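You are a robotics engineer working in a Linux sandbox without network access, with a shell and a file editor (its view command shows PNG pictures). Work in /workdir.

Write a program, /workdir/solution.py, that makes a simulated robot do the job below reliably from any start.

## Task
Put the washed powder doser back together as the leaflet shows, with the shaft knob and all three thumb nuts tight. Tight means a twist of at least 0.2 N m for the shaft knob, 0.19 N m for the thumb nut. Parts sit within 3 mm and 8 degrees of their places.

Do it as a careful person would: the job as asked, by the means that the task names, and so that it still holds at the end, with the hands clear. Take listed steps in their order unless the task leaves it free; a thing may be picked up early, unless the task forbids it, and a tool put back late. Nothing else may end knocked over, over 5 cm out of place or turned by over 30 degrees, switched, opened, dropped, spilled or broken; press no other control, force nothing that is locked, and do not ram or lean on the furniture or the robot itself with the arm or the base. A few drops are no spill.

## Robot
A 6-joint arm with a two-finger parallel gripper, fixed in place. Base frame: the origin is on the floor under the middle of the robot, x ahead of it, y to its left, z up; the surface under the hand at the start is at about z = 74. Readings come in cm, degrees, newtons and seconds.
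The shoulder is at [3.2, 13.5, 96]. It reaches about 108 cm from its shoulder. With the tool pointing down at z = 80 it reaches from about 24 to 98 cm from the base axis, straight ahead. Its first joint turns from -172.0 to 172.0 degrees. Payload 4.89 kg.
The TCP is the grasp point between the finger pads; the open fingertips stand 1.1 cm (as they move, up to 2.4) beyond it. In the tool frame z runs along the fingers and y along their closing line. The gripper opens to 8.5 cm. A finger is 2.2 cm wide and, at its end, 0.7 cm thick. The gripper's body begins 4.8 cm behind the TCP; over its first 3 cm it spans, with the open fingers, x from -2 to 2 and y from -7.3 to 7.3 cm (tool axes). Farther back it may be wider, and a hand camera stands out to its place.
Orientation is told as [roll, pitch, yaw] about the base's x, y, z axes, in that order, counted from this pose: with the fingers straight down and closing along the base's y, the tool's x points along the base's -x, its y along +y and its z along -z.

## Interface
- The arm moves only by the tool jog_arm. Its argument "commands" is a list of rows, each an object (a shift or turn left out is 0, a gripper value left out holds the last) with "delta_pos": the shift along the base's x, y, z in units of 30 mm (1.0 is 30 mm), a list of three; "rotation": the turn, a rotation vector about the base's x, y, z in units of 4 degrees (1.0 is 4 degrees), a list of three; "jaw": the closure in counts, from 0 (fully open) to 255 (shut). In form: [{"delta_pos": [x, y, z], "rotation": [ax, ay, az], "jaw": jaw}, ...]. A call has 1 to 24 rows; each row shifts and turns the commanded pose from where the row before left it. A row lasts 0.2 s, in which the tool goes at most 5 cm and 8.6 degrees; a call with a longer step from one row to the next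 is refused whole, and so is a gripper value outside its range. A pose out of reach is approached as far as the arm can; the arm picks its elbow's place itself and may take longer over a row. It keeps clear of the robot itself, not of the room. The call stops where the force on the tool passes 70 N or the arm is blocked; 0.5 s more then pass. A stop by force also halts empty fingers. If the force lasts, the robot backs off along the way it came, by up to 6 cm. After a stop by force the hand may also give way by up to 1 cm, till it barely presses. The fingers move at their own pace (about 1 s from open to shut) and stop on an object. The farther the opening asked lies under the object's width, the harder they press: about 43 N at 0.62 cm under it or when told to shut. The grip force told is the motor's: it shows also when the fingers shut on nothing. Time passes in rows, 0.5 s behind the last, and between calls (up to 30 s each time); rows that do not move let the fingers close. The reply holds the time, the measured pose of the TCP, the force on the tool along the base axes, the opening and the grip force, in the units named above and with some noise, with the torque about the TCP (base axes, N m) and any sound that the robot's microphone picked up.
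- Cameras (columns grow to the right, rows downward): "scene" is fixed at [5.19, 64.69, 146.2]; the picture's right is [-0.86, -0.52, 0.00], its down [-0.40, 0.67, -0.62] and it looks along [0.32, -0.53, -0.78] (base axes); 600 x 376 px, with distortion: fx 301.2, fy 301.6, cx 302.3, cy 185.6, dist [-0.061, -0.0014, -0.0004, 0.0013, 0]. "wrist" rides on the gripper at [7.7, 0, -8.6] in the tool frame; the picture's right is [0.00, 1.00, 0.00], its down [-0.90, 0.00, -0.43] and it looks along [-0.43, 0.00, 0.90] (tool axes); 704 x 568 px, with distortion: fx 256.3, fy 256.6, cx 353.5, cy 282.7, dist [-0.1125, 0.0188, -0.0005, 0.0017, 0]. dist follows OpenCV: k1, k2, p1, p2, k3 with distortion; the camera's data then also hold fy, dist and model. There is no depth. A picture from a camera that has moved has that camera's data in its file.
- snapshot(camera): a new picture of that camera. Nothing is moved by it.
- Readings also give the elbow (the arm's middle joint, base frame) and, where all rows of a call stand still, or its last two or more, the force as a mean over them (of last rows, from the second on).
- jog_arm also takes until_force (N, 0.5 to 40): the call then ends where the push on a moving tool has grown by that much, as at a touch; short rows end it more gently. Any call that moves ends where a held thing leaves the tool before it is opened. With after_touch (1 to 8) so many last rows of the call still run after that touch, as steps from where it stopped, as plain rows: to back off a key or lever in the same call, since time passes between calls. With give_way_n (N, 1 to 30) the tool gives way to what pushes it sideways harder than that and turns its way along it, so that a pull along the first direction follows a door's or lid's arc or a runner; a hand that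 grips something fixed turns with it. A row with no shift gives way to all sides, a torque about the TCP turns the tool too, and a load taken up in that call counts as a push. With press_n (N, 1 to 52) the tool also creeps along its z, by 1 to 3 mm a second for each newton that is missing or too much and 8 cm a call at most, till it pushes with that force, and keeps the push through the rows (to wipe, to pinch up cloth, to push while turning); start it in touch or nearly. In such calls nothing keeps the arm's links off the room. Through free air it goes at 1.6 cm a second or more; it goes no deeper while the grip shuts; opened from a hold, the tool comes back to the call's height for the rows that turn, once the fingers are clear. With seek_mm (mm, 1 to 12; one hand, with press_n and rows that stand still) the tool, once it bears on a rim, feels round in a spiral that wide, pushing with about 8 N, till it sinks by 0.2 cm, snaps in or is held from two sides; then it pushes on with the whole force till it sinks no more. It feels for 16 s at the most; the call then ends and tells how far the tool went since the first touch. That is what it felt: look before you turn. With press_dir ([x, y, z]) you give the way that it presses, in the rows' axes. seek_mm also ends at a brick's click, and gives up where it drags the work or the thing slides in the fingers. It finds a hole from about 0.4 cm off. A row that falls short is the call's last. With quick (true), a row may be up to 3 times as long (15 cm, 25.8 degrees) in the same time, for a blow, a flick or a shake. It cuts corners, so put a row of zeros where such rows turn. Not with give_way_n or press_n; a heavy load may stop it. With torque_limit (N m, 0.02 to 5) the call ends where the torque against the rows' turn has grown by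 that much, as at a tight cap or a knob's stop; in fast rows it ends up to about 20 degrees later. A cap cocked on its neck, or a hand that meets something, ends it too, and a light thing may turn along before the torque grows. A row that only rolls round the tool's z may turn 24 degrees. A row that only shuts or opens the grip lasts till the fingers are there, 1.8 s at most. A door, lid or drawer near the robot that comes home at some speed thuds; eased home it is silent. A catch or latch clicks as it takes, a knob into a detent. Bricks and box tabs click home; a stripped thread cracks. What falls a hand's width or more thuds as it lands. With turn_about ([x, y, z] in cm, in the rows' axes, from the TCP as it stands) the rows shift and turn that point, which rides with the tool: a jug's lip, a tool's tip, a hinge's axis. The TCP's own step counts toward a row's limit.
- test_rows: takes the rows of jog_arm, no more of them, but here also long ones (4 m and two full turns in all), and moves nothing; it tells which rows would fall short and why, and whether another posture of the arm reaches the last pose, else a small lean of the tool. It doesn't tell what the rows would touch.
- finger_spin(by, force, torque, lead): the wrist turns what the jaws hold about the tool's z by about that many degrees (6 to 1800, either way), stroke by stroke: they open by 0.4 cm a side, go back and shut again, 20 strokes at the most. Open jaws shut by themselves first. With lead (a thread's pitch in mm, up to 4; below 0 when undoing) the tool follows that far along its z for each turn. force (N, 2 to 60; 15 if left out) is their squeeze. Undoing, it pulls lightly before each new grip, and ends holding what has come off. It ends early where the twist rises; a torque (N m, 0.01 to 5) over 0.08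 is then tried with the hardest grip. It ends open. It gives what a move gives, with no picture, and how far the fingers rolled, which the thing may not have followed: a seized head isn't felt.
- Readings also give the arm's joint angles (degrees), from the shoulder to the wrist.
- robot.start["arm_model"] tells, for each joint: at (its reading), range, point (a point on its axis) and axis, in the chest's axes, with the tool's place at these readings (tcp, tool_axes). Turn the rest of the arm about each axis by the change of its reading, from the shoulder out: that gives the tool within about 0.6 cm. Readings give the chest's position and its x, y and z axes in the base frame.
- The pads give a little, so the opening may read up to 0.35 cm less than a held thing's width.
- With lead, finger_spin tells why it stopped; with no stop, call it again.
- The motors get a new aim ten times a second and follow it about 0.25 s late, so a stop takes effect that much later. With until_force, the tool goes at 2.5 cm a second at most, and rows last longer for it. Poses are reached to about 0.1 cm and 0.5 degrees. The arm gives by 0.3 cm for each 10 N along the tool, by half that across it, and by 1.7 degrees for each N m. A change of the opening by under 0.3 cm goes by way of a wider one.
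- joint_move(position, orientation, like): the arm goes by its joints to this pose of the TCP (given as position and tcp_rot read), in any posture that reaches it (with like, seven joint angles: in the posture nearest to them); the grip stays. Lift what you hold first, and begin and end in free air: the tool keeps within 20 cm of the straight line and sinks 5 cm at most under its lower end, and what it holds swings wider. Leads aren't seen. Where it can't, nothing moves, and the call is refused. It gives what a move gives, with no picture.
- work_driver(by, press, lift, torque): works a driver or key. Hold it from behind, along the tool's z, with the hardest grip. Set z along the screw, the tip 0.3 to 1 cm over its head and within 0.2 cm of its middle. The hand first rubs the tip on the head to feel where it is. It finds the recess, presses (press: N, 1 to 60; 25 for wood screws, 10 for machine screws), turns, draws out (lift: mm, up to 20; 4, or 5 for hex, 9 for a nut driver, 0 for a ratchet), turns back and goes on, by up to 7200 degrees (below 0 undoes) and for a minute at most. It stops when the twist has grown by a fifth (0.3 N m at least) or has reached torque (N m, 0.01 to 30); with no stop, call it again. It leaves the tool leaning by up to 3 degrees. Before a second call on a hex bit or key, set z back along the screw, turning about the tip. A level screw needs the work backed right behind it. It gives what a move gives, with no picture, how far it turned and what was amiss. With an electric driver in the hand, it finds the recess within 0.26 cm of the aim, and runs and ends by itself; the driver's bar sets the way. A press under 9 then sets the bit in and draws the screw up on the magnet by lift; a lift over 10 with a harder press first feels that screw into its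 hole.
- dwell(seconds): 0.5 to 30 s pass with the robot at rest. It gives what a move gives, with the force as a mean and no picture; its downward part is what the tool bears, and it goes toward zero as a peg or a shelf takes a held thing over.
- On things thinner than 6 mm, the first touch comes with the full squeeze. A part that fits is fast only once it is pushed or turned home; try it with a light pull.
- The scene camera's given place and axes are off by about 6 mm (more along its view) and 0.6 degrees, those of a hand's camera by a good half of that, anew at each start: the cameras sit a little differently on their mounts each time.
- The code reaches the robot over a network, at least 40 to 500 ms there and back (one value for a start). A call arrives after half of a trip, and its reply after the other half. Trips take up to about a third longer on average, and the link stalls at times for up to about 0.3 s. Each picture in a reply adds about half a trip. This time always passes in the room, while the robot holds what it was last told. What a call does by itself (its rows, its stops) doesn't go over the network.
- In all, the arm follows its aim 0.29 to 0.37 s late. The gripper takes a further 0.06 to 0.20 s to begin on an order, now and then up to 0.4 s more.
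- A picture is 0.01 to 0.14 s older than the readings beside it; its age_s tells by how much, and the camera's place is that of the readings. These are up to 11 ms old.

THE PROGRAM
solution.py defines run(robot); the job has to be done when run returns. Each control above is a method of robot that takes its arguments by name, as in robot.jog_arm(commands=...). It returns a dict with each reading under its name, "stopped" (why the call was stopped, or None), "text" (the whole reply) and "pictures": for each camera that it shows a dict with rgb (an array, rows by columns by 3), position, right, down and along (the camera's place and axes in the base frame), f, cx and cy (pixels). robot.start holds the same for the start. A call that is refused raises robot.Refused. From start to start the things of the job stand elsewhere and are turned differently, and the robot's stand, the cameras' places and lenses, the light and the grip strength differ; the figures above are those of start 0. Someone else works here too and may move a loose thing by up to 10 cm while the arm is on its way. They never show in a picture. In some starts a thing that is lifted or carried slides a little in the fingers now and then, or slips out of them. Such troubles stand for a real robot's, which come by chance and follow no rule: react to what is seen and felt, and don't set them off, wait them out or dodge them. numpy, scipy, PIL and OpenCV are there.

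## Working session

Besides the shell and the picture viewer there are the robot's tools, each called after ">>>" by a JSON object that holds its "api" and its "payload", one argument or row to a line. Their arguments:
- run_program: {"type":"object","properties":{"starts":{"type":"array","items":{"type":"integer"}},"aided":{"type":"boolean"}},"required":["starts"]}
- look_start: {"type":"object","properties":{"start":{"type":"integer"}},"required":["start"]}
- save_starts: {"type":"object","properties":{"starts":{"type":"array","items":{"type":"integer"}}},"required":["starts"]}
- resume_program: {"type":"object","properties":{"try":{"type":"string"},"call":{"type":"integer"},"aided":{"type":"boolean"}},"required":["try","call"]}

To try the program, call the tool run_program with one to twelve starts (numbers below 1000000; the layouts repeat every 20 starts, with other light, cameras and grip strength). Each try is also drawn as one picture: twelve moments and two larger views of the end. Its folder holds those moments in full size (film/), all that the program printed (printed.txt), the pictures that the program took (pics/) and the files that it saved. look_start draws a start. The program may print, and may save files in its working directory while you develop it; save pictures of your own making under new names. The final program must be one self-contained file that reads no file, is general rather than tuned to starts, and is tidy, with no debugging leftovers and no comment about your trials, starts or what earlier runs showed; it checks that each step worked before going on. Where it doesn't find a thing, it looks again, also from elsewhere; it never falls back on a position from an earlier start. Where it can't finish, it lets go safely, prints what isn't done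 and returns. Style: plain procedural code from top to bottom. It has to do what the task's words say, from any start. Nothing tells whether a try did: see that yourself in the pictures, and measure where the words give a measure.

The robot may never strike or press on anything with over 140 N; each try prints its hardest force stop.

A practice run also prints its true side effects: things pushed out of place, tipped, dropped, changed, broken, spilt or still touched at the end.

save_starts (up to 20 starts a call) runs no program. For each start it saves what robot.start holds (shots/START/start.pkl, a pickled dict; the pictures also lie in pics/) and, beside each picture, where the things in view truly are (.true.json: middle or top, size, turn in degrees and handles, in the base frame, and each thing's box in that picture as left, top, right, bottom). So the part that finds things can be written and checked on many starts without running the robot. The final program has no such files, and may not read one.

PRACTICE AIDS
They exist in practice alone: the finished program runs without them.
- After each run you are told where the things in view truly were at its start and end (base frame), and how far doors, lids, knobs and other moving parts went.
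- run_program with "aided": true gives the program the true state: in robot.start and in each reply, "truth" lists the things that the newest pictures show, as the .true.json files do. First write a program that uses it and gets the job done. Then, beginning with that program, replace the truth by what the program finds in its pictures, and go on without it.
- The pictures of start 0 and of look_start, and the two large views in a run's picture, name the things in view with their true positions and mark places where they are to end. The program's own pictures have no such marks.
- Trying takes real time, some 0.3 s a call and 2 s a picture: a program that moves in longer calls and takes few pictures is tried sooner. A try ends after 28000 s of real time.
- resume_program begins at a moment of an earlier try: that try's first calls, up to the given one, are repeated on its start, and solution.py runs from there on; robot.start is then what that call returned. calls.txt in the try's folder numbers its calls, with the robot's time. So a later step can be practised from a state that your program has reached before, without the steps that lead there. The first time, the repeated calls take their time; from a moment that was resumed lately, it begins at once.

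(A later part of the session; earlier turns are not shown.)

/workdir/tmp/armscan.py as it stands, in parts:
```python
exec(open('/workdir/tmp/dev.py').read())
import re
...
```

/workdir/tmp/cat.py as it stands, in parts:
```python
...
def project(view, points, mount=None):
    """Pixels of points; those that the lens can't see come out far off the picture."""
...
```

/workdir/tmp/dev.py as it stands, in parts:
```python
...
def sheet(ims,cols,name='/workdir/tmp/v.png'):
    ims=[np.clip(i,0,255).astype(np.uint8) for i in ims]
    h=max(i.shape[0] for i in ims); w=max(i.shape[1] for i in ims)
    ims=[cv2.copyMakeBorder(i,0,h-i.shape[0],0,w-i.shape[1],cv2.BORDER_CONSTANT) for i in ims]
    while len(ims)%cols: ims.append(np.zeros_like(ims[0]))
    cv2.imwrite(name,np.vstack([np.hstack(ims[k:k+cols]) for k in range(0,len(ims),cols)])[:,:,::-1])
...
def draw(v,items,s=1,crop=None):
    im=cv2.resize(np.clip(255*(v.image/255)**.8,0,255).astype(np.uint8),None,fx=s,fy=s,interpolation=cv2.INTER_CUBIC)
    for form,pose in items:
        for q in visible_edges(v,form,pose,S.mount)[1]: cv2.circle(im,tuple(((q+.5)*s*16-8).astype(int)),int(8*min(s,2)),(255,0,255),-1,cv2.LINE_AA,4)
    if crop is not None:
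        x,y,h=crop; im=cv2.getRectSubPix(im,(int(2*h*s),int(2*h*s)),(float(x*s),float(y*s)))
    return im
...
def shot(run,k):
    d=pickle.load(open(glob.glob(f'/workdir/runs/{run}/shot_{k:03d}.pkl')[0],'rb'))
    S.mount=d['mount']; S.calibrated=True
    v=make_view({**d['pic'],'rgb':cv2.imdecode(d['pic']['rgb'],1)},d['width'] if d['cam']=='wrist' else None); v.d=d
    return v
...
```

```bash
cd /workdir && cat src/z_run.py src/k_fit.py
```

```text
# ---------------------------------------------------------------- the job

def find_doser(start):
    """Finds the doser, first in the pictures at the start, else from other places."""
    views = [make_view(start["pictures"]["scene"]), make_view(start["pictures"]["wrist"], S.width)]
    _, base = best_of(spot_doser(view, (55, -10), 62) for view in views)
    move((np.r_[S.p[:2], max(S.p[2], TABLE + 39)], S.R))
    places = [S.pivot + 55 * about_z(bearing)[:, 0] for bearing in (0, -45, 45, -90, 90)]
    for middle in ([base[0]] if base else []) + places:
        bearing = heading(middle - S.pivot)
        go(pulled_in(camera_at(np.r_[middle[:2], TABLE] + about_z(bearing) @ (-12, 0, 47), bearing)))
        view = look()
        score, base = spot_doser(view, middle, 45)
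        log("doser", round(score, 2))  #DBG
        if score > 0.4:
            S.base = base if base[1][:, 0] @ (base[0] - S.pivot) > 0 else (base[0], base[1] @ about_z(180))
            return view
    raise Hitch("the doser wasn't found")


def survey(start):
    """Measures the doser, sets the hand camera right by it, and finds the parts and fixtures around it."""
    views = [find_doser(start)] + tour()
    for side, back, lean in ((-110, 4, 0), (-60, 13, 25), (0, 4, 0), (60, 13, 25), (110, 4, 0)):
        views.append(shoot(place(S.base, about_z(side) @ (-back, 0, 25)), heading(S.base[1][:, 0]) + side, lean))
    S.base, S.mount, support, _ = fit(views, SHAPES["doser"], S.base, (1, 1, 0, 0, 0, 3),
                                      (16, 12, 8, 5, 3, 2, 1.5), (0.5,) * 6)
    log("base", S.base[0].round(2), heading(S.base[1][:, 0]).round(2), S.mount.round(3), round(support, 2))  #DBG
    if support < 0.4:
        raise Hitch("the doser couldn't be measured")
    S.calibrated = True
    for view in views:
        view.free = free_of_gripper(view)
    find_parts(views, S.base[0], 66)
    log("missed", {kind: missed(kind) for kind in COUNTS if missed(kind)})  #DBG
    map_table(views)
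    map_holders(views)
    if any(missed(kind) for kind in COUNTS):
        look_again(tour(), S.base[0], 66)


def free_hand():
    """Sets down on the table what the hand still holds. Fingers that lost their part may have shut on the doser."""
    jog([row()] * 4)
    if holding():
        _, pose = plan_laying(S.held, S.grip)
        if pose is None:
            raise Hitch("there is no place to set it down")
        lay_down(pose)
    elif S.reply["finger_force"] > 5:
        open_to(S.width + SPARE)
    S.held = None


def regroup(kind, step):
    """After a hitch: frees the hand, and looks what has become of the things where it happened."""
    free_hand()
    S.focus = np.r_[(S.p if S.focus is None else S.focus)[:2], TABLE]
    near_seat = len(S.fitted) == step and apart(S.focus, seat_of(kind)[0]) < 8
    if near_seat and missed(kind):
        S.fitted.append(on_seat(kind, seat_of(kind)))
        is_seated(S.fitted[-1], 0.05)
    look_again(views_around(S.focus, 32), S.focus, 40)
    if near_seat and missed(kind) and len(S.fitted) == step:
        inspect(kind, above(seat_of(kind), 0.5))
    if missed(kind):
        look_again(tour(), S.base[0], 66)
    for middle in [S.base[0]] + [S.focus] * (apart(S.focus, S.base[0]) > 10):
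        if missed(kind):
            comb(kind, middle)


def prospect(part):
    """How well a loose part will be gripped where it is once the parts before it are fitted: rating and seat."""
    loose, done, later = S.loose, S.fitted, ORDER[len(ORDER) - ORDER[::-1].index(part.kind):]
    S.loose, S.fitted = [other for other in loose if other.kind in later], list(done)
    for kind in ORDER[len(done):-len(later) - 1]:
        S.fitted.append(on_seat(kind, seat_of(kind)))
    seat = seat_of(part.kind)
    rating = plan_grip(part, seat)[0]
    S.loose, S.fitted = loose, done
    return rating, seat


def make_room():
    """Sets a low part aside that the discs would hem in; tells whether there was one."""
    for part in S.loose:
        if part.kind in ("knob", "wiper", "nut", "bridge") and apart(part.pose[0], S.base[0]) < 19:
            rating, seat = prospect(part)
            detour, grip, pose = plan_detour(part, seat) if rating < 0.3 else (-np.inf, None, None)
            log("prospect", part.kind, round(rating, 2), round(detour, 2))  #DBG
            if detour > max(rating + 0.4, 0.2):
                take(part, grip)
                lay_down(pose)
                return True
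    return False


def fit_next(kind):
    """Fits the part of this kind that is easiest to take, or first brings one upright and within reach."""
    parts = sorted([part for part in S.loose if part.kind == kind], key=lambda part: apart(part.pose[0], S.base[0]))
    if not parts:
        S.phantoms = []
        raise Hitch("it wasn't found")
    seat, best = seat_of(kind), (-np.inf, None, None)
    for part in parts:
        if standing(part.pose) and best[0] < 1:
            best = best_of([best, (*plan_grip(part, seat), part)])
    rating, grip, part = best
    log("plan", kind, round(rating, 2))  #DBG
    if rating < 0.2 + 0.3 * min(S.hitches, 2):
        detour = best_of((*plan_detour(part, seat), part) for part in parts)
        log("detour", round(detour[0], 2))  #DBG
        if detour[0] > rating + 0.2:
            _, grip, pose, part = detour
            take(part, grip)
            lay_down(pose)
            return
    if grip is None:
        S.focus, S.loose = middle_of(parts[0]), without(S.loose, parts[0])
        S.phantoms.append(S.focus)
        raise Hitch("there is no way to grip it")
    take(part, grip)
    put(seat)


def install(kind):
    """Keeps at one step of the leaflet till it is done."""
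    step, troubled, S.hitches, S.tried, S.phantoms = len(S.fitted), False, 0, [], []
    for _ in range(26):
        try:
            if troubled:
                regroup(kind, step)
            troubled = False
            if len(S.fitted) == step:
                if not (kind in ("white disc", "blue disc") and S.hitches < 2 and make_room()):
                    fit_next(kind)
            elif not is_tight(S.fitted[step]):
                screw_again(S.fitted[step])
        except (Hitch, S.robot.Refused) as hitch:
            print(f"{kind}: {hitch}")
            log("HITCH", kind, hitch, S.p.round(1), S.width)  #DBG
            S.hitches, troubled = S.hitches + 1, True
        if len(S.fitted) > step and is_tight(S.fitted[step]) and not troubled or S.hitches > 8:
            break
    if len(S.fitted) == step:
        raise Hitch(f"the {kind} couldn't be fitted")


def stand_clear():
    """Leaves the hand empty and well clear of everything."""
    try:
        free_hand()
    except (Hitch, S.robot.Refused):
        if holding():
            advance(-UP, S.p[2] - TABLE - 3, 4)
            open_to(S.width + SPARE)
    jog(rows_between(S.aim, pulled_in(above(S.aim, max(0, TABLE + 38 - S.aim[0][2]))), 4))


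def run(robot):
    S.robot, S.mount, S.calibrated, S.focus, S.tours = robot, np.zeros(6), False, None, 0
    S.loose, S.fitted, S.phantoms, S.walls, S.held = [], [], [], [], None
    S.leaflet, S.holders = np.empty((0, 3)), np.empty((0, 3))
    S.pivot = np.add(robot.start["arm_model"]["point"][0], robot.start["chest position"])
    note(robot.start)
    aim_anew()
    try:
        survey(robot.start)
        for kind in ORDER:
            checkpoint()  #DBG
            install(kind)
    except Exception as fault:
        print(f"Stopped: {fault}.")
        log("EXC", traceback.format_exc())  #DBG
    checkpoint()  #DBG
    stand_clear()
    undone = [f"the {part.kind} may not be tight" for part in S.fitted if not is_tight(part)]
    undone += [f"the {kind} isn't fitted" for kind in ORDER[len(S.fitted):]]
    print("Not done: " + ", ".join(undone) + "." if undone else "The doser is assembled.")
# ---------------------------------------------------------------- screwing

TIGHT = {"knob": 0.2, "nut": 0.19}
PITCH = 0.125


def roll_rows(angle, pace):
    """Rows that turn the tool about its own axis, clockwise from above."""
    count = max(1, int(np.ceil(abs(angle) / pace)))
    return [row(rotation=S.aim[1][:, 2] * angle / count)] * count


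def start_thread(seat):
    """Turns the held knob or nut onto its stud; a light pull tells whether the thread has taken it."""
    move(above(S.aim, -0.15))
    grip, angle = compose(invert(seat), S.aim), min(300, twist(*S.aim) + 155)
    poses = [compose(compose(seat, level_pose(0, 0, 0, -a)), grip) for a in np.linspace(0, angle, int(angle / 8) + 2)]
    stopped = jog([row(b[0] - a[0], turn_vector(b[1] @ a[1].T)) for a, b in zip(poses, poses[1:])] + [row()] * 2)
    log("first turn", stopped, round(angle), S.force, S.reply["wrist_torque"], S.width)  #DBG
    return not stopped and advance(UP, 0.7, 5, 0.1) and holding()


def turning_pose(part):
    """The tool's pose at the start of a stroke on a knob or nut, which sinks as it is turned."""
    width, height = GRIPS[part.kind]
    level = max(0, 0.75 - PITCH * part.turned / 360)
    p, R = compose(part.pose, ((level + height + tip_depth(width)) * UP, FINGERS_DOWN))
    return p, R @ about_z(twist(p, R) - 160)


def regrip(part):
    """Opens, turns back and takes a new hold of a knob or nut."""
    width = GRIPS[part.kind][0]
    jog([jaw_row(width + 1.1)] + roll_rows(twist(*S.aim) - 160, 23) + [row()])
    steady()
    jog(rows_between(S.aim, turning_pose(part), 0.5) + [row(), jaw_row(0)])
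    if abs(S.width - width) > 0.5:
        open_to(width + 1.1)
        move(above(S.aim, 5), step=1.5)
        S.fitted = without(S.fitted, part)
        raise Hitch("it came off its stud")


def torque_in(reply):
    """The twist with which the held thing resists the tool's turn."""
    return -np.dot(reply["wrist_torque"], S.R[:, 2])


def tighten(part):
    """Turns on in small steps till the part is well over tight or the fingers keep slipping."""
    slipped = 0
    for count in range(60):
        if twist(*S.aim) < -155:
            regrip(part)
        jog(roll_rows(3, 3))
        torque = torque_in(S.reply)
        if torque > max(part.torque, TIGHT[part.kind]):
            part.torque = max(part.torque, (torque + torque_in(S.robot.dwell(seconds=0.5))) / 2)
        log("step", round(torque, 2), round(part.torque, 3), S.width, round(twist(*S.aim)), S.reply.get("heard", ""))  #DBG
        slipped += 3 * (slipped > 0 or torque > 0.14)
        if part.torque > TIGHT[part.kind] + 0.1 or slipped > 130 or count > 15 and not slipped:
            break
    return slipped > 0


def is_tight(part):
    return part.kind not in SCREWED or part.torque > TIGHT[part.kind] + 0.03


def screw_down(part):
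    """Runs a started knob or nut down its thread, stroke by stroke, and tightens it."""
    tries = 0
    for _ in range(14):
        regrip(part)
        start = twist(*S.aim)
        stopped = jog(roll_rows(315, 15 if part.turned > 1700 else 23) + [row()], torque_limit=0.12)
        part.turned += start - twist(*S.aim)
        log("stroke", bool(stopped), round(part.turned), S.force, S.reply["wrist_torque"], S.width, S.reply["finger_force"])  #DBG
        if stopped or part.turned > 2800:
            tries += tighten(part)
        if is_tight(part) or tries > 2:
            break
    open_to(GRIPS[part.kind][0] + 1.1)
    go(pulled_in(above(S.aim, 7)), step=1.5)
    log("screwed", part.kind, round(part.torque, 3), round(part.turned))  #DBG


def screw_again(part):
    """Comes back to a knob or nut that is on its stud and not tight yet."""
    open_to(GRIPS[part.kind][0] + 1.1)
    travel(pulled_in(above(turning_pose(part), 5)))
    go(above(turning_pose(part), 2.2))
    screw_down(part)
    if not is_tight(part):
        raise Hitch("it doesn't get tight")


# ---------------------------------------------------------------- fitting a part

SEATED = {**SHAPES, "screen": shape(circle(0.68, 3, 3, LIGHT))}
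IN_HAND = {**SHAPES, **{kind: shape(SHAPES[kind].edges, pieces=WHOLES[kind].pieces) for kind in ("sleeve", "hopper")}}


def measure_in_hand(loosely):
    """Measures where the held part is in the fingers: slid down at most or, loosely, shifted and turned too."""
    view, form, held = look(), IN_HAND[S.held.kind], invert(S.grip.pose)
    origin, axes = compose(invert(view.tool), (view.origin, view.axes))
    views, pads = [SimpleNamespace(**{**vars(view), "origin": origin, "axes": axes})], (tip_depth(S.width) - 0.5) * UP
    slack, starts = (0.05, 0.05, 0.4, 0, 0.7, 3), [(0, 0.6, 0)]
    if loosely:
        slack, starts = (0.3, 0.3, 0.3, 0.7, 3, 3), product((-0.5, 0, 0.5), (-0.6, 0, 0.6), (-10, 0, 10))
    fits = [fit(views, form, held, slack, (7, 4, 2.5, 1.5))]
    for x, z, pitch in starts if fits[0][2] < 0.55 else ():
        slid = compose((pads + (x, 0, z) - turn([0, pitch, 0]) @ pads, turn([0, pitch, 0])), held)
        fits.append(fit(views, form, slid, slack, (7, 4, 2.5, 1.5)))
    pose, _, support, _ = max(fits, key=lambda result: result[2] + 0.15 * (result is fits[0]))
    log("in hand", np.r_[pose[0] - held[0], turn_vector(pose[1] @ held[1].T)].round(2), round(support, 2), "w", S.width)  #DBG
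    if support > 0.45:
        S.grip.pose = invert(pose)


def turn_stack(angle):
    """Notes that the discs and all between them have turned on the shaft; returns that turn as a pose."""
    turning = compose(compose(S.base, level_pose(0, 0, 0, angle)), invert(S.base))
    for part in S.fitted:
        part.pose = compose(turning, part.pose)
    return turning


def measure_stack(view):
    """Measures how the white disc is turned in its play, by its empty pockets and the sleeves in the others."""
    disc, filled = fitted("white disc")[0], len(fitted("sleeve"))
    form = shape(*[circle(1.645, 0.1, 0.9, PALE, at, True) for at in POCKETS[filled:]],
                 *[circle(radius, 4.57, 4.57, LIGHT, at, radius < 1.5)
                   for at in POCKETS[:filled] for radius in (1.6, 1.37)])
    pose, _, support, _ = fit([view], form, disc.pose, (0.1, 0.1, 0, 0, 0, 3))
    log("stack", place(invert(S.base), pose[0]).round(2), round(heading(pose[1][:, 0]) - heading(S.base[1][:, 0]), 2), round(support, 2))  #DBG
    if support > 0.4:
        turn_stack(turn_vector(pose[1] @ disc.pose[1].T)[2])


def square_stack():
    """Turns the blue disc, which is seated and still held, and all under it to the middle of their play."""
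    off = wrap(heading(S.R @ S.grip.pose[1][0]) - heading(S.base[1][:, 0]), 60)
    log("square", round(off, 2))  #DBG
    if abs(off) > 0.4:
        move(compose(turn_stack(-off), S.aim), rest=1)


def push_home(kind, seat):
    """Lowers the held part onto its seat, more firmly and feeling round where it snags; tells whether it got there."""
    def excess():
        return compose((S.p, S.R), invert(S.grip.pose))[0] - seat[0]

    gentle = kind == "wiper"
    met = advance(-UP, excess()[2] + 0.7, 6 if gentle else 8, 0.3)
    log("lowered", met, excess().round(2), S.force, S.reply["wrist_torque"])  #DBG
    start = above(S.aim, 0.5)
    for offset in six_round(0.2) + six_round(0.4, 30) if kind == "hopper" else ():
        if excess()[2] > 2 and holding():
            move(above(S.aim, 0.5), compose(level_pose(*offset, 0), start))
            met = advance(-UP, excess()[2] + 0.7, 8, 0.3)
            log("pecked", met, excess().round(2), S.force, S.reply["wrist_torque"])  #DBG
    if met and abs(excess()[2]) < 0.2:
        return holding()
    if excess()[2] > (0.4 if gentle else 0.2) and holding():
        met = advance(-UP, excess()[2] + 0.8, 9 if gentle else 16, 0.15)
        log("pushed", met, excess().round(2), S.force, S.reply["wrist_torque"])  #DBG
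    if excess()[2] > 0.5 and holding():
        jog([row()] * 3, press_n=9 if gentle else 12, seek_mm=4, press_dir=[0, 0, -1])
        log("seek", excess().round(2), S.force)  #DBG
        met = advance(-UP, max(0, excess()[2]) + 0.8, 8, 0.15)
        log("pushed", met, excess().round(2), S.force, S.reply["wrist_torque"])  #DBG
    if not (holding() and (met or S.force[2] > 4)):
        return False
    measure_in_hand(True)
    log("home", excess().round(2))  #DBG
    return excess()[2] < 0.5 and np.hypot(*excess()[:2]) < 0.45


def is_seated(part, doubt=0.0):
    """Looks whether the part fitted last sits where it belongs, from the side too if need be; else strikes it off."""
    views, least = [look()], doubt + (0.28 if part.kind in ("ring", "knob") else 0.42)
    if part.kind in ("white disc", "ring", "sleeve"):
        measure_stack(views[0])
    for _ in range(2):
        pose, _, support, _ = fit(views, SEATED[part.kind], part.pose, (0.3, 0.3, 0.3, 0, 0, 3), (7, 4, 2.5, 1.5))
        shift = pose[0] - part.pose[0]
        log("seated", shift.round(2), turn_vector(pose[1] @ part.pose[1].T).round(2), round(support, 2))  #DBG
        if support > least and np.hypot(*shift[:2]) < 0.3 and shift[2] < 0.5 + 0.5 * (not is_tight(part)):
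            return True
        views = views_around(part.pose[0] + UP, 18, (-70, 70)) if len(views) == 1 else views
    S.fitted = without(S.fitted, part)
    return False


def on_seat(kind, seat):
    return SimpleNamespace(kind=kind, pose=seat, turned=300, torque=0)


def put(seat):
    """Fits the held part on its seat."""
    kind, scene = S.held.kind, seat_scene(seat)
    _, pose = plan_setting(kind, S.grip, seat, scene)
    S.focus = None
    for attempt in range(3 if pose else 0):
        travel(above(compose(pose, S.grip.pose), ENTRIES[kind] + 1.6))
        check_hold()
        measure_in_hand(kind in ("wiper", "bridge", "hopper") or attempt > 0)
        tool = compose(pose, S.grip.pose)
        log("put", kind, attempt, round(ease(tool, S.grip, 0.55, scene, 0.5, ENTRIES[kind]), 2), tool[0].round(2))  #DBG
        if ease(tool, S.grip, 0.55, scene, 0.5, ENTRIES[kind]) < -1.5:
            raise Hitch("it sits badly in the fingers")
        go(above(tool, ENTRIES[kind] + 0.7))
        if kind in SCREWED:
            met = advance(-UP, ENTRIES[kind] + 0.5, 4, 0.3)
            log("touch", met, (S.p - tool[0]).round(2))  #DBG
            if met and holding() and start_thread(pose):
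                break
        elif push_home(kind, pose):
            break
        check_hold()
        if advance(UP, tool[0][2] + ENTRIES[kind] + 1.6 - S.aim[0][2], 25):
            check_hold()
            let_go(0.55)
            raise Hitch("it jammed on its way in")
    else:
        raise Hitch("it doesn't go onto its seat")
    part, S.focus = on_seat(kind, seat), seat[0]
    S.fitted.append(part)
    if kind in SCREWED:
        S.held = None
        screw_down(part)
    else:
        if kind == "blue disc":
            square_stack()
        let_go(0.55)
    if not (part.turned > 1500 and is_tight(part) or is_seated(part)):
        raise Hitch("it doesn't sit where it belongs")
```

```bash
cd /workdir && cat tmp/dev.py; ls runs/033_start2014 | head -80 | tr '\n' ' '; cat > tmp/zoom.py <<'E'
exec(open('/workdir/tmp/dev.py').read())
# zoom.py run x y z half k...
run=sys.argv[1]; P=np.array(list(map(float,sys.argv[2:5]))); h=int(sys.argv[5]); ims=[]
for k in sys.argv[6:]:
    if '_' in k: run=k; continue
    v=shot(run,int(k)); im=np.ascontiguousarray(draw(v,[]))
    c=project(v,P[None])[0].astype(int)
    im=cv2.copyMakeBorder(im,h,h,h,h,0)[c[1]:c[1]+2*h,c[0]:c[0]+2*h]
    im=cv2.resize(im,(400,400),interpolation=cv2.INTER_CUBIC)
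    cv2.putText(im,k,(5,20),0,.7,(255,0,255),2); ims.append(im)
sheet(ims,min(len(ims),4))
E
python3 tmp/zoom.py 033_start2014 54.8 -39.5 82 80 158 172 176 179 183 186 188 190
```

```text
import sys, glob, pickle, json, types, time
import numpy as np, cv2
np.set_printoptions(suppress=True,precision=3,linewidth=200)
src=''.join(open(f).read() for f in sorted(glob.glob('/workdir/src/*.py')))
open('/workdir/tmp/cat.py','w').write(src)
exec(compile(src,'/workdir/tmp/cat.py','exec'))
S.mount=np.zeros(6); S.calibrated=False; S.held=None
def log(*a): print(*a)
def load_start(i): return pickle.load(open(f'/workdir/shots/{i}/start.pkl','rb'))
def truth(i):
    seen={}
    for c in ['scene','wrist']:
        for t in json.load(open(f'/workdir/shots/{i}/pics/000_{c}.true.json'))['things']: seen[(t['name'],tuple(t['centre']))]=t
    return list(seen.values())
def sheet(ims,cols,name='/workdir/tmp/v.png'):
    ims=[np.clip(i,0,255).astype(np.uint8) for i in ims]
    h=max(i.shape[0] for i in ims); w=max(i.shape[1] for i in ims)
    ims=[cv2.copyMakeBorder(i,0,h-i.shape[0],0,w-i.shape[1],cv2.BORDER_CONSTANT) for i in ims]
    while len(ims)%cols: ims.append(np.zeros_like(ims[0]))
    cv2.imwrite(name,np.vstack([np.hstack(ims[k:k+cols]) for k in range(0,len(ims),cols)])[:,:,::-1])
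S.pivot=np.array([6.,0,96])
def survey(i):
    f=sorted(glob.glob(f'/workdir/runs/*_start{i}/survey.pkl'))[-1]
    return pickle.load(open(f,'rb'))
def draw(v,items,s=1,crop=None):
    im=cv2.resize(np.clip(255*(v.image/255)**.8,0,255).astype(np.uint8),None,fx=s,fy=s,interpolation=cv2.INTER_CUBIC)
    for form,pose in items:
        for q in visible_edges(v,form,pose,S.mount)[1]: cv2.circle(im,tuple(((q+.5)*s*16-8).astype(int)),int(8*min(s,2)),(255,0,255),-1,cv2.LINE_AA,4)
    if crop is not None:
        x,y,h=crop; im=cv2.getRectSubPix(im,(int(2*h*s),int(2*h*s)),(float(x*s),float(y*s)))
    return im
CAL=pickle.load(open('/workdir/tmp/cal.pkl','rb'))
NAMES={'white dosing disc':'white disc','blue dosing disc':'blue disc','dosing sleeve':'sleeve','spacer ring':'ring','powder wiper':'wiper','hopper bridge':'bridge','steel hopper':'hopper','lump screen':'screen','hopper lid':'lid','shaft knob':'knob','thumb nut':'nut'}
def setup(i):
    base,out=survey(i)
    S.base,S.mount=CAL[i]; S.calibrated=True
    views=[make_view(o['pic'],o['r']['width']) for o in out]
    seen={}
    for o in out:
        for t in o['truth'] or []:
            if t['name'] in NAMES: seen[(t['name'],round(t['centre'][0]),round(t['centre'][1]))]=t
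    return views,list(seen.values())
def shot(run,k):
    d=pickle.load(open(glob.glob(f'/workdir/runs/{run}/shot_{k:03d}.pkl')[0],'rb'))
    S.mount=d['mount']; S.calibrated=True
    v=make_view({**d['pic'],'rgb':cv2.imdecode(d['pic']['rgb'],1)},d['width'] if d['cam']=='wrist' else None); v.d=d
    return v
def state(run,k=-1):
    f=sorted(glob.glob(f'/workdir/runs/{run}/state_*.pkl'),key=lambda f:int(f.split('_')[-1][:-4]))[k]
    vars(S).update(pickle.load(open(f,'rb')))
def upgrade():
    if hasattr(S,'fixtures'):
        f=S.fixtures; hold=(np.abs(f[:,2]-TABLE-np.round(f[:,2]-TABLE))>.05); S.holders=f[hold]; S.leaflet=f[~hold]; del S.fixtures
    S.tours=0
_state=state
def state(run,k=-1):
    if hasattr(S,'table'): del S.table
    _state(run,k)
    if hasattr(S,'table'): S.outline=ConvexHull(S.table.points).equations
_up=upgrade
def upgrade():
    _up()
    if hasattr(S,'table'): S.outline=ConvexHull(S.table.points).equations
S.tried=[]; S.hitches=0
def cap():
    h=[p for p in S.loose if p.kind=="hopper"]
    S.holders=S.holders[(S.holders[:,2]<TABLE+2)|(np.linalg.norm(S.holders[:,:2]-h[0].pose[0][:2],axis=1)<6 if h else False)]
_up2=upgrade
def upgrade():
    _up2()
    if not hasattr(S,'table'): S.outline=ConvexHull(place(S.base,[(u,v,0) for u in (-32,38) for v in (-64,64)])[:,:2]).equations
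S.phantoms=[]
def load_state(run,call):
    fs=sorted(glob.glob(f'/workdir/runs/{run}/state_*.pkl'),key=lambda f:int(f.split('_')[-1][:-4]))
    f=[f for f in fs if int(f.split('_')[-1][:-4])<=call][-1]; vars(S).update(pickle.load(open(f,'rb')))
_state2=state
def state(run,k=-1):
    S.walls=None; _state2(run,k)
    if S.walls is None: S.walls=[(S.base[1]@side,(S.base[1]@side)@S.base[0]+e+room) for (side,room),e in zip(ROOM_BEYOND_TABLE,(38.7,65,62))]
calls.txt film film.png log.txt pics printed.txt shot_001.pkl shot_002.pkl shot_003.pkl shot_004.pkl shot_005.pkl shot_006.pkl shot_007.pkl shot_008.pkl shot_009.pkl shot_010.pkl shot_011.pkl shot_012.pkl shot_013.pkl shot_014.pkl shot_015.pkl shot_016.pkl shot_017.pkl shot_018.pkl shot_019.pkl shot_020.pkl shot_021.pkl shot_022.pkl shot_023.pkl shot_024.pkl shot_025.pkl shot_026.pkl shot_027.pkl shot_028.pkl shot_029.pkl shot_030.pkl shot_031.pkl shot_032.pkl shot_033.pkl shot_034.pkl shot_035.pkl shot_036.pkl shot_037.pkl shot_038.pkl shot_039.pkl shot_040.pkl shot_041.pkl shot_042.pkl shot_043.pkl shot_044.pkl shot_045.pkl shot_046.pkl shot_047.pkl shot_048.pkl shot_049.pkl shot_050.pkl shot_051.pkl shot_052.pkl shot_053.pkl shot_054.pkl shot_055.pkl shot_056.pkl shot_057.pkl shot_058.pkl shot_059.pkl shot_060.pkl shot_061.pkl shot_062.pkl shot_063.pkl shot_064.pkl shot_065.pkl shot_066.pkl shot_067.pkl shot_068.pkl shot_069.pkl shot_070.pkl shot_071.pkl shot_072.pkl shot_073.pkl shot_074.pkl Traceback (most recent call last):
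  File "/workdir/tmp/zoom.py", line 9, in <module>
    im=cv2.resize(im,(400,400),interpolation=cv2.INTER_CUBIC)
cv2.error: OpenCV(4.12.0) /io/opencv/modules/imgproc/src/resize.cpp:4208: error: (-215:Assertion failed) !ssize.empty() in function 'resize'
```

```bash
cd /workdir && python3 tmp/zoom.py 033_start2014 54.8 -39.5 82 90 52 56 57 58 59 60 61 62
```

```text
(no output)
```

View /workdir/tmp/v.png

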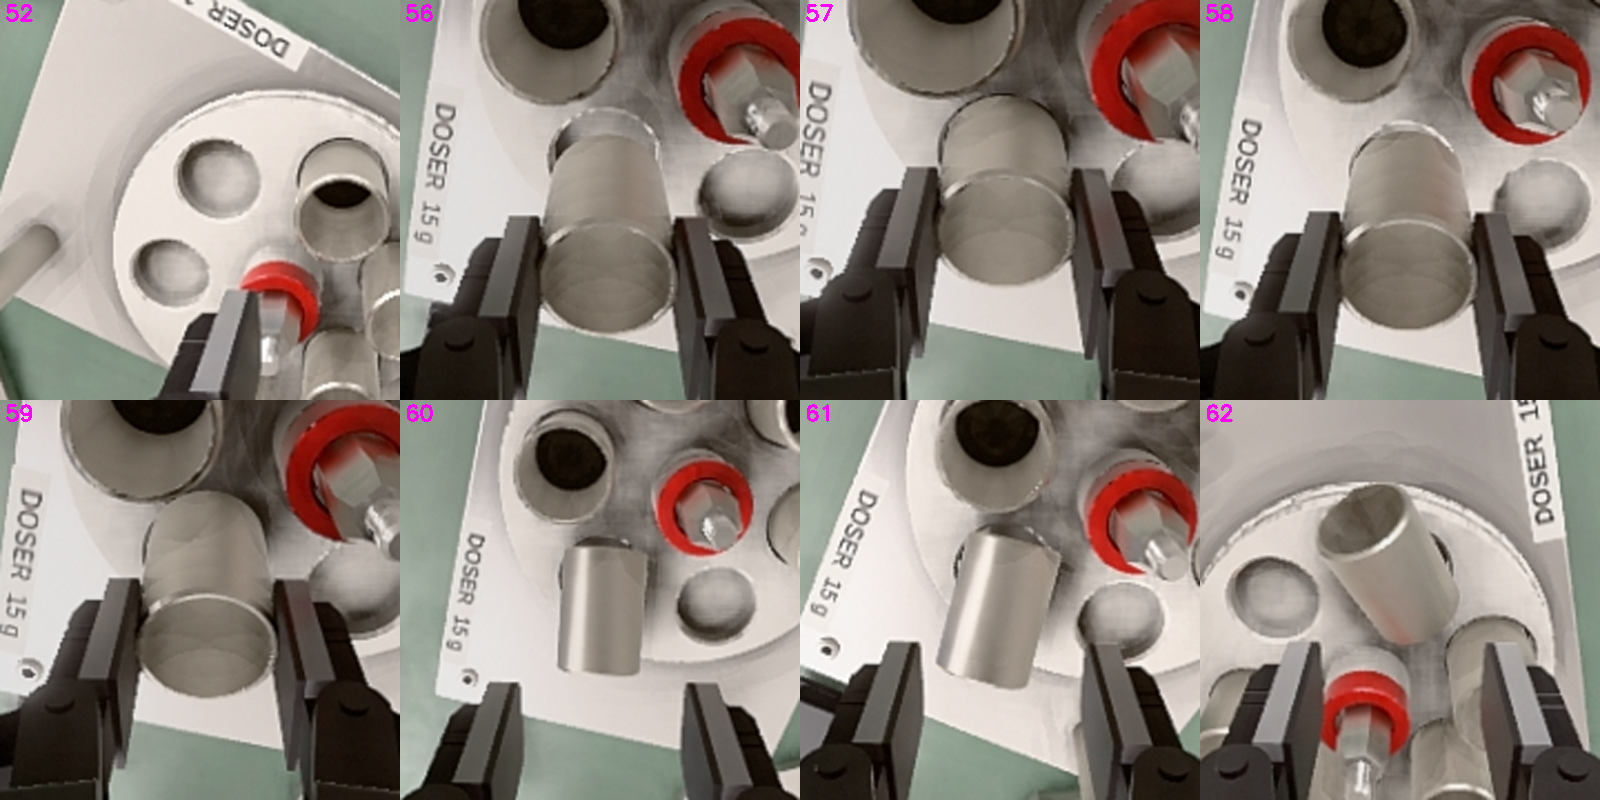

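```bash
cd /workdir && cat src/c_fit.py
```

```text
# ---------------------------------------------------------------- shapes, and fitting them to pictures

# Colour mixes that are high on a thing and low beside it; ANY takes every change of colour.
ANY, LIGHT, DARK, PALE = (0, 0, 0), (0.6, 0.6, 0.6), (-0.6, -0.6, -0.6), (0.9, -0.2, 0.9)
BLUE, RED, YELLOW, GREEN = (-0.6, -0.5, 1.1), (1.1, -0.7, -0.3), (1.0, 0.1, -1.1), (-1.4, 1.2, -0.2)


def wall_edges(points, normals, low, high, mix):
    """The top and foot of an upright wall, in rows: a point, the normals of its two faces, the colour mix."""
    ones = np.ones((len(points), 1))
    return np.r_[np.c_[points, high * ones, normals, 0 * ones, ones * UP, ones * mix],
                 np.c_[points, low * ones, normals, 0 * ones, -ones * UP, ones * mix]]


def circle(radius, low, high, mix, at=(0, 0), hole=False):
    angles = np.linspace(0, 2 * np.pi, int(16 + 11 * radius), endpoint=False)
    normals = np.c_[np.cos(angles), np.sin(angles)]
    return wall_edges(at + radius * normals, -normals if hole else normals, low, high, mix)


def polygon(corners, low, high, mix, hole=False, gap=0.5):
    corners, rows = np.array(corners, float), []
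    sides = np.roll(corners, -1, 0) - corners
    normals = unit(sides[:, ::-1] * [1, -1]) * (-1 if hole else 1)
    for corner, side, normal, before in zip(corners, sides, normals, np.roll(normals, 1, 0)):
        count = max(2, int(np.linalg.norm(side) / gap))
        steps = (np.arange(count)[:, None] + 1) / (count + 1)
        rows.append(wall_edges(corner + steps * side, np.tile(normal, (count, 1)), low, high, mix))
        if not hole:
            rows += [np.r_[corner, z, normal, 0, before, 0, mix] for z in np.arange(low + gap, high - gap / 2, gap)]
    return np.vstack(rows)


def rectangle(half_x, half_y):
    return [(half_x, -half_y), (half_x, half_y), (-half_x, half_y), (-half_x, -half_y)]


def six_round(radius, first=0):
    return [radius * about_z(first + 60 * k)[:2, 0] for k in range(6)]


def star(low, high):
    angles = np.linspace(0, 2 * np.pi, 48, endpoint=False)
    points = (1.5 + 0.14 * np.cos(6 * angles))[:, None] * np.c_[np.cos(angles), np.sin(angles)]
    along = unit(np.roll(points, -1, 0) - np.roll(points, 1, 0))
    return wall_edges(points, np.c_[along[:, 1], -along[:, 0]], low, high, DARK)


def marking(corners, at, R, mix):
    """A flat figure on a face, in rows: a point, the face's normal, the way out of the figure, the colour mix."""
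    points, out, face, mixes = np.split(polygon(corners, 0, 0, mix, gap=0.25), 4, axis=1)
    return np.c_[place((at, R), points), face @ R.T, out @ R.T, mixes][face[:, 2] > 0]


def shape(*outlines, posts=(), marks=(), pieces=()):
    """posts are round columns (x, y, radius, foot, top); pieces are convex bodies (corners, colour mix)."""
    edges, marks = (np.vstack([np.empty((0, 12)), *rows]) for rows in (outlines, marks))
    return SimpleNamespace(edges=edges, posts=posts, marks=marks, pieces=pieces)


def rim(radius, count=36):
    angles = np.linspace(0, 2 * np.pi, count, endpoint=False)
    return radius * np.c_[np.cos(angles), np.sin(angles)]


def drum(*profile, at=(0, 0)):
    """The corners of a round piece, given as (radius, height) pairs."""
    return np.vstack([np.c_[at + rim(radius), np.full(36, z)] for radius, z in profile])


def round_marks(radius, height, mix):
    """A round figure on the foot and on the top of a part."""
    corners = rim(radius, int(6 + 9 * radius))
    return [marking(corners, z * UP, turn([roll, 0, 0]), mix) for z, roll in ((0, 180), (height, 0))]


POCKETS = six_round(4.8)
WIPER_POST, BRIDGE_POSTS, HOPPER_SEAT = (-4.0, 10.0), ((4.8, 10.0), (4.8, -10.0)), (4.8, 0.0)
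WIPER_HOLE = -3.05
BRIDGE_RIM = [(11.6, -1.4), (11.6, 1.4), (10.8, 2.2), (-10.8, 2.2),
              (-11.6, 1.4), (-11.6, -1.4), (-10.8, -2.2), (10.8, -2.2)]

SHAPES = {
    "doser": shape(polygon(rectangle(8.5, 12.5), 3.9, 3.9, PALE), circle(7.37, 4.5, 4.5, LIGHT),
                   posts=[(*WIPER_POST, 1.0, 5.5, 10), *[(*at, 0.8, 5.5, 11) for at in BRIDGE_POSTS]]),
    "white disc": shape(circle(7.2, 0.05, 0.97, PALE), *[circle(1.645, 0.1, 0.9, PALE, at, True) for at in POCKETS]),
    "blue disc": shape(circle(7.2, 0.1, 0.75, BLUE), *[circle(1.645, 0.2, 0.7, BLUE, at, True) for at in POCKETS]),
    "ring": shape(circle(1.6, 0.12, 1.17, RED), circle(0.94, 1.17, 1.17, RED, hole=True)),
    "sleeve": shape(circle(1.6, 4.57, 4.57, LIGHT), circle(1.37, 4.57, 4.57, LIGHT, hole=True)),
    "knob": shape(star(1.0, 2.05)),
    "nut": shape(circle(1.2, 0.44, 1.57, YELLOW)),
    "wiper": shape(polygon(rectangle(4.35, 1.1), 0, 1.2, GREEN, gap=0.25), marks=[
        marking(six_round(0.8, 30), (WIPER_HOLE, 0, 1.2), np.eye(3), DARK),
        marking(six_round(0.8, 30), (WIPER_HOLE, 0, 0), turn([180, 0, 0]), DARK),
        marking(rectangle(1.8, 0.15), (2.2, 0, -1.2), turn([180, 0, 0]), DARK),
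        *[marking(rectangle(1.8, 0.6), (2.2, 0.15 * y, -0.6), turn([-90 * y, 0, 0]), DARK) for y in (1, -1)]]),
    "bridge": shape(polygon(BRIDGE_RIM, 0.95, 0.95, PALE), circle(1.67, 0.8, 0.95, PALE, hole=True),
                    *[circle(0.47, 0.9, 0.9, PALE, (x, 0), True) for x in (-10, 10)]),
    "hopper": shape(circle(4.6, 11.3, 11.3, PALE), circle(4.28, 11.3, 11.3, LIGHT, hole=True)),
    "screen": shape(circle(4.2, 0.43, 0.5, PALE)),
    "lid": shape(circle(4.7, 0.72, 0.98, YELLOW)),
}

# The parts as they look from any side.
WHOLES = {
    **SHAPES,
    "white disc": shape(SHAPES["white disc"].edges, marks=2 * round_marks(0.88, 2.6, DARK)),
    "blue disc": shape(SHAPES["blue disc"].edges, marks=2 * round_marks(0.88, 2.2, DARK)),
    "screen": shape(pieces=[(drum((4.2, 0), (4.2, 0.5)), PALE), (drum((0.68, 0.5), (0.68, 3)), PALE)],
                    marks=[marking(rim(0.68, 24), 3 * UP, np.eye(3), LIGHT)]),
    "lid": shape(SHAPES["lid"].edges, marks=[round_marks(4.2, 0, LIGHT)[0][::5], round_marks(1.05, 3.1, DARK)[1]]),
    "sleeve": shape(pieces=[(drum((1.6, 0), (1.6, 4.6)), ANY)],
                    marks=round_marks(1.6, 4.6, LIGHT) + round_marks(1.37, 4.6, DARK)),
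    "ring": shape(pieces=[(drum((1.6, 0.03), (1.6, 1.17)), RED)]),
    "nut": shape(pieces=[(drum((1.21, 0.46), (1.21, 1.6)), YELLOW), (drum((0.87, 0), (0.87, 0.5)), YELLOW)],
                 marks=round_marks(0.5, 1.6, DARK)),
    "knob": shape(pieces=[(drum((1.4, 0), (1.4, 0.8)), ANY), (drum((1.36, 0.8), (1.36, 2.1)), DARK),
                          *[(drum((0.4, 0.95), (0.4, 2.05), at=at), DARK) for at in six_round(1.24)]],
                  marks=round_marks(1.44, 2.2, LIGHT)[:1]),
    "hopper": shape(pieces=[(drum((1.6, 0), (1.6, 2.9)), ANY), (drum((2.05, 2.7), (2.05, 3.2)), ANY),
                            (drum((1.56, 3.2), (4.45, 7.1), (4.45, 11)), ANY), (drum((4.6, 10.9), (4.6, 11.2)), ANY)],
                    marks=round_marks(4.28, 11.3, DARK)[1:]),
}


def silhouette(view, pieces, pose, mount):
    """Points on the common outline of convex pieces, in rows: the point, the way along the outline, the colour mix."""
    hulls, rows = [], []
    for corners, mix in pieces:
        pixels = project(view, place(pose, corners), mount)
        order = cv2.convexHull(pixels.astype(np.float32), returnPoints=False)[:, 0]
        loop = np.r_[order, order[0]]
        lengths = np.r_[0, np.cumsum(np.linalg.norm(np.diff(pixels[loop], axis=0), axis=1))]
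        steps = np.arange(1, lengths[-1] - 1, max(3, lengths[-1] / 80))
        here, ahead = (np.stack([np.interp(steps + k, lengths, line) for line in corners[loop].T], 1) for k in (-1, 1))
        rows.append(np.c_[(here + ahead) / 2, unit(ahead - here), np.tile(mix, (len(steps), 1))])
        hulls.append(pixels[loop])
    rows = np.vstack(rows)
    pixels, outer = project(view, place(pose, rows[:, :3]), mount), np.ones(len(rows), bool)
    for hull in hulls:
        inward = unit(np.diff(hull, axis=0))[:, ::-1] * [-1, 1]
        outer &= (pixels @ inward.T - (hull[:-1] * inward).sum(1)).min(1) < 0.5
    return rows[outer]


def visible_edges(view, form, pose, mount):
    """The points of the shape's silhouette in its own frame, with their pixels, normals and colour mixes."""
    eye = place(invert(pose), camera_pose(view, mount)[0])
    points, first, second, _ = np.split(form.edges, 4, axis=1)
    grazing = ((eye - points) * first).sum(1) * ((eye - points) * second).sum(1) < 0
    facing = (unit(eye - form.marks[:, :3]) * form.marks[:, 3:6]).sum(1) > 0.55
    points, first, second, mix = np.split(np.r_[form.edges[grazing], form.marks[facing]], 4, axis=1)
    normal, along = first + second, unit(np.cross(first, second))
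    normal[grazing.sum():] = second[grazing.sum():]
    for x, y, radius, low, high in form.posts:
        toward = eye[:2] - (x, y)
        for side in (1, -1):
            out = about_z(heading(toward) + side * np.degrees(np.arccos(min(1, radius / apart(eye, (x, y))))))[:, 0]
            line = np.array([(x, y, z) + radius * out for z in np.arange(low, high, 0.15)])
            points, normal = np.r_[points, line], np.r_[normal, 0 * line + out]
            along, mix = np.r_[along, 0 * line + UP], np.r_[mix, 0 * line]
    if form.pieces:
        line, way, mixes = np.split(silhouette(view, form.pieces, pose, mount), 3, axis=1)
        points, normal = np.r_[points, line], np.r_[normal, unit(np.cross(way, line - eye))]
        along, mix = np.r_[along, way], np.r_[mix, mixes]
    pixels = project(view, place(pose, points), mount)
    way = project(view, place(pose, points + 0.02 * along), mount) - pixels
    across = unit(np.c_[way[:, 1], -way[:, 0]])
    opening = project(view, place(pose, points + 0.02 * normal), mount) - pixels
    across *= np.where((across * opening).sum(1, keepdims=True) < 0, -1, 1)
    seen = sees(view, pixels)
    return points[seen], pixels[seen], across[seen], mix[seen]


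def edge_offsets(view, pixels, across, mix, reach):
    """How far along each normal the best edge lies, in pixels, and how strong it is."""
    steps = np.arange(-reach - 1, reach + 1.01, 0.5)
    line = pixels[:, None] + steps[None, :, None] * across[:, None]
    side = 0.7 * np.c_[across[:, 1], -across[:, 0]][:, None]
    colour = (sample(view.image, line + side, cv2.INTER_CUBIC) + sample(view.image, line - side, cv2.INTER_CUBIC)) / 2
    drop = colour[:, :-2] - colour[:, 2:]
    strength = np.where(mix.any(1)[:, None], (drop * mix[:, None]).sum(2), np.linalg.norm(drop, axis=2))
    before, here, after = strength[:, :-2], strength[:, 1:-1], strength[:, 2:]
    peaks = np.where((here >= before) & (here > after), here, 0)
    best = np.arange(len(pixels)), (peaks * np.exp(-0.5 * (steps[2:-2] / reach) ** 2)).argmax(1)
    bend = np.minimum(before[best] - 2 * here[best] + after[best], -1e-6)
    return steps[2:-2][best[1]] + np.clip(0.25 * (before[best] - after[best]) / bend, -0.3, 0.3), peaks[best]


def nudged(pose, change):
    return pose[0] + change[:3], turn(change[3:6]) @ pose[1]


ON_TABLE, FREE = (1, 1, 0, 0, 0, 10), (1, 1, 1, 10, 10, 10)


def fit(views, form, pose, slack=ON_TABLE, reaches=(5, 3, 2, 1.5), mount_slack=(0,) * 6):
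    """Moves the pose (and the camera on its mount) till the shape's edges lie on those in the pictures.

    slack is how far each of the three shifts and three turns may be off. Returns the pose, the mount,
    the share of the edge points in view that found their edge, and their number.
    """
    sigma = np.r_[slack, mount_slack, 0.3].astype(float)
    state, loose = np.zeros(13), np.flatnonzero(sigma)

    def misses(x):
        now, mount = nudged(pose, x), S.mount + x[6:12]
        return np.concatenate([((project(view, place(now, points), mount) - goals) * across).sum(1) + x[12]
                               for view, points, goals, across in pairs])

    for reach in reaches:
        pairs, weights = [], []
        for view in views:
            points, pixels, across, mix = visible_edges(view, form, nudged(pose, state), S.mount + state[6:12])
            if len(points):
                offsets, strength = edge_offsets(view, pixels, across, mix, reach)
                pairs.append((view, points, pixels + offsets[:, None] * across, across))
                weights.append(ramp(strength, 3, 12))
        if not pairs:
            return pose, S.mount, 0.0, 0
        weights = np.concatenate(weights)
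        miss = misses(state)
        slopes = np.stack([(misses(state + 1e-3 * np.eye(13)[k]) - miss) / 1e-3 for k in loose], 1)
        change = np.zeros(len(loose))
        for scale in reach * np.array([1, 0.6, 0.4, 0.3, 0.25, 0.25]):
            trust = weights / (1 + ((miss + slopes @ change) / scale) ** 2) ** 2
            normal = slopes.T @ (slopes * trust[:, None]) + np.diag(sigma[loose] ** -2.0)
            change = -np.linalg.solve(normal, slopes.T @ (trust * miss) + state[loose] / sigma[loose] ** 2)
        state[loose] += change
    support = float(np.mean(weights * (np.abs(misses(state)) < 0.8)))
    return nudged(pose, state), S.mount + state[6:12], support, len(weights)
```

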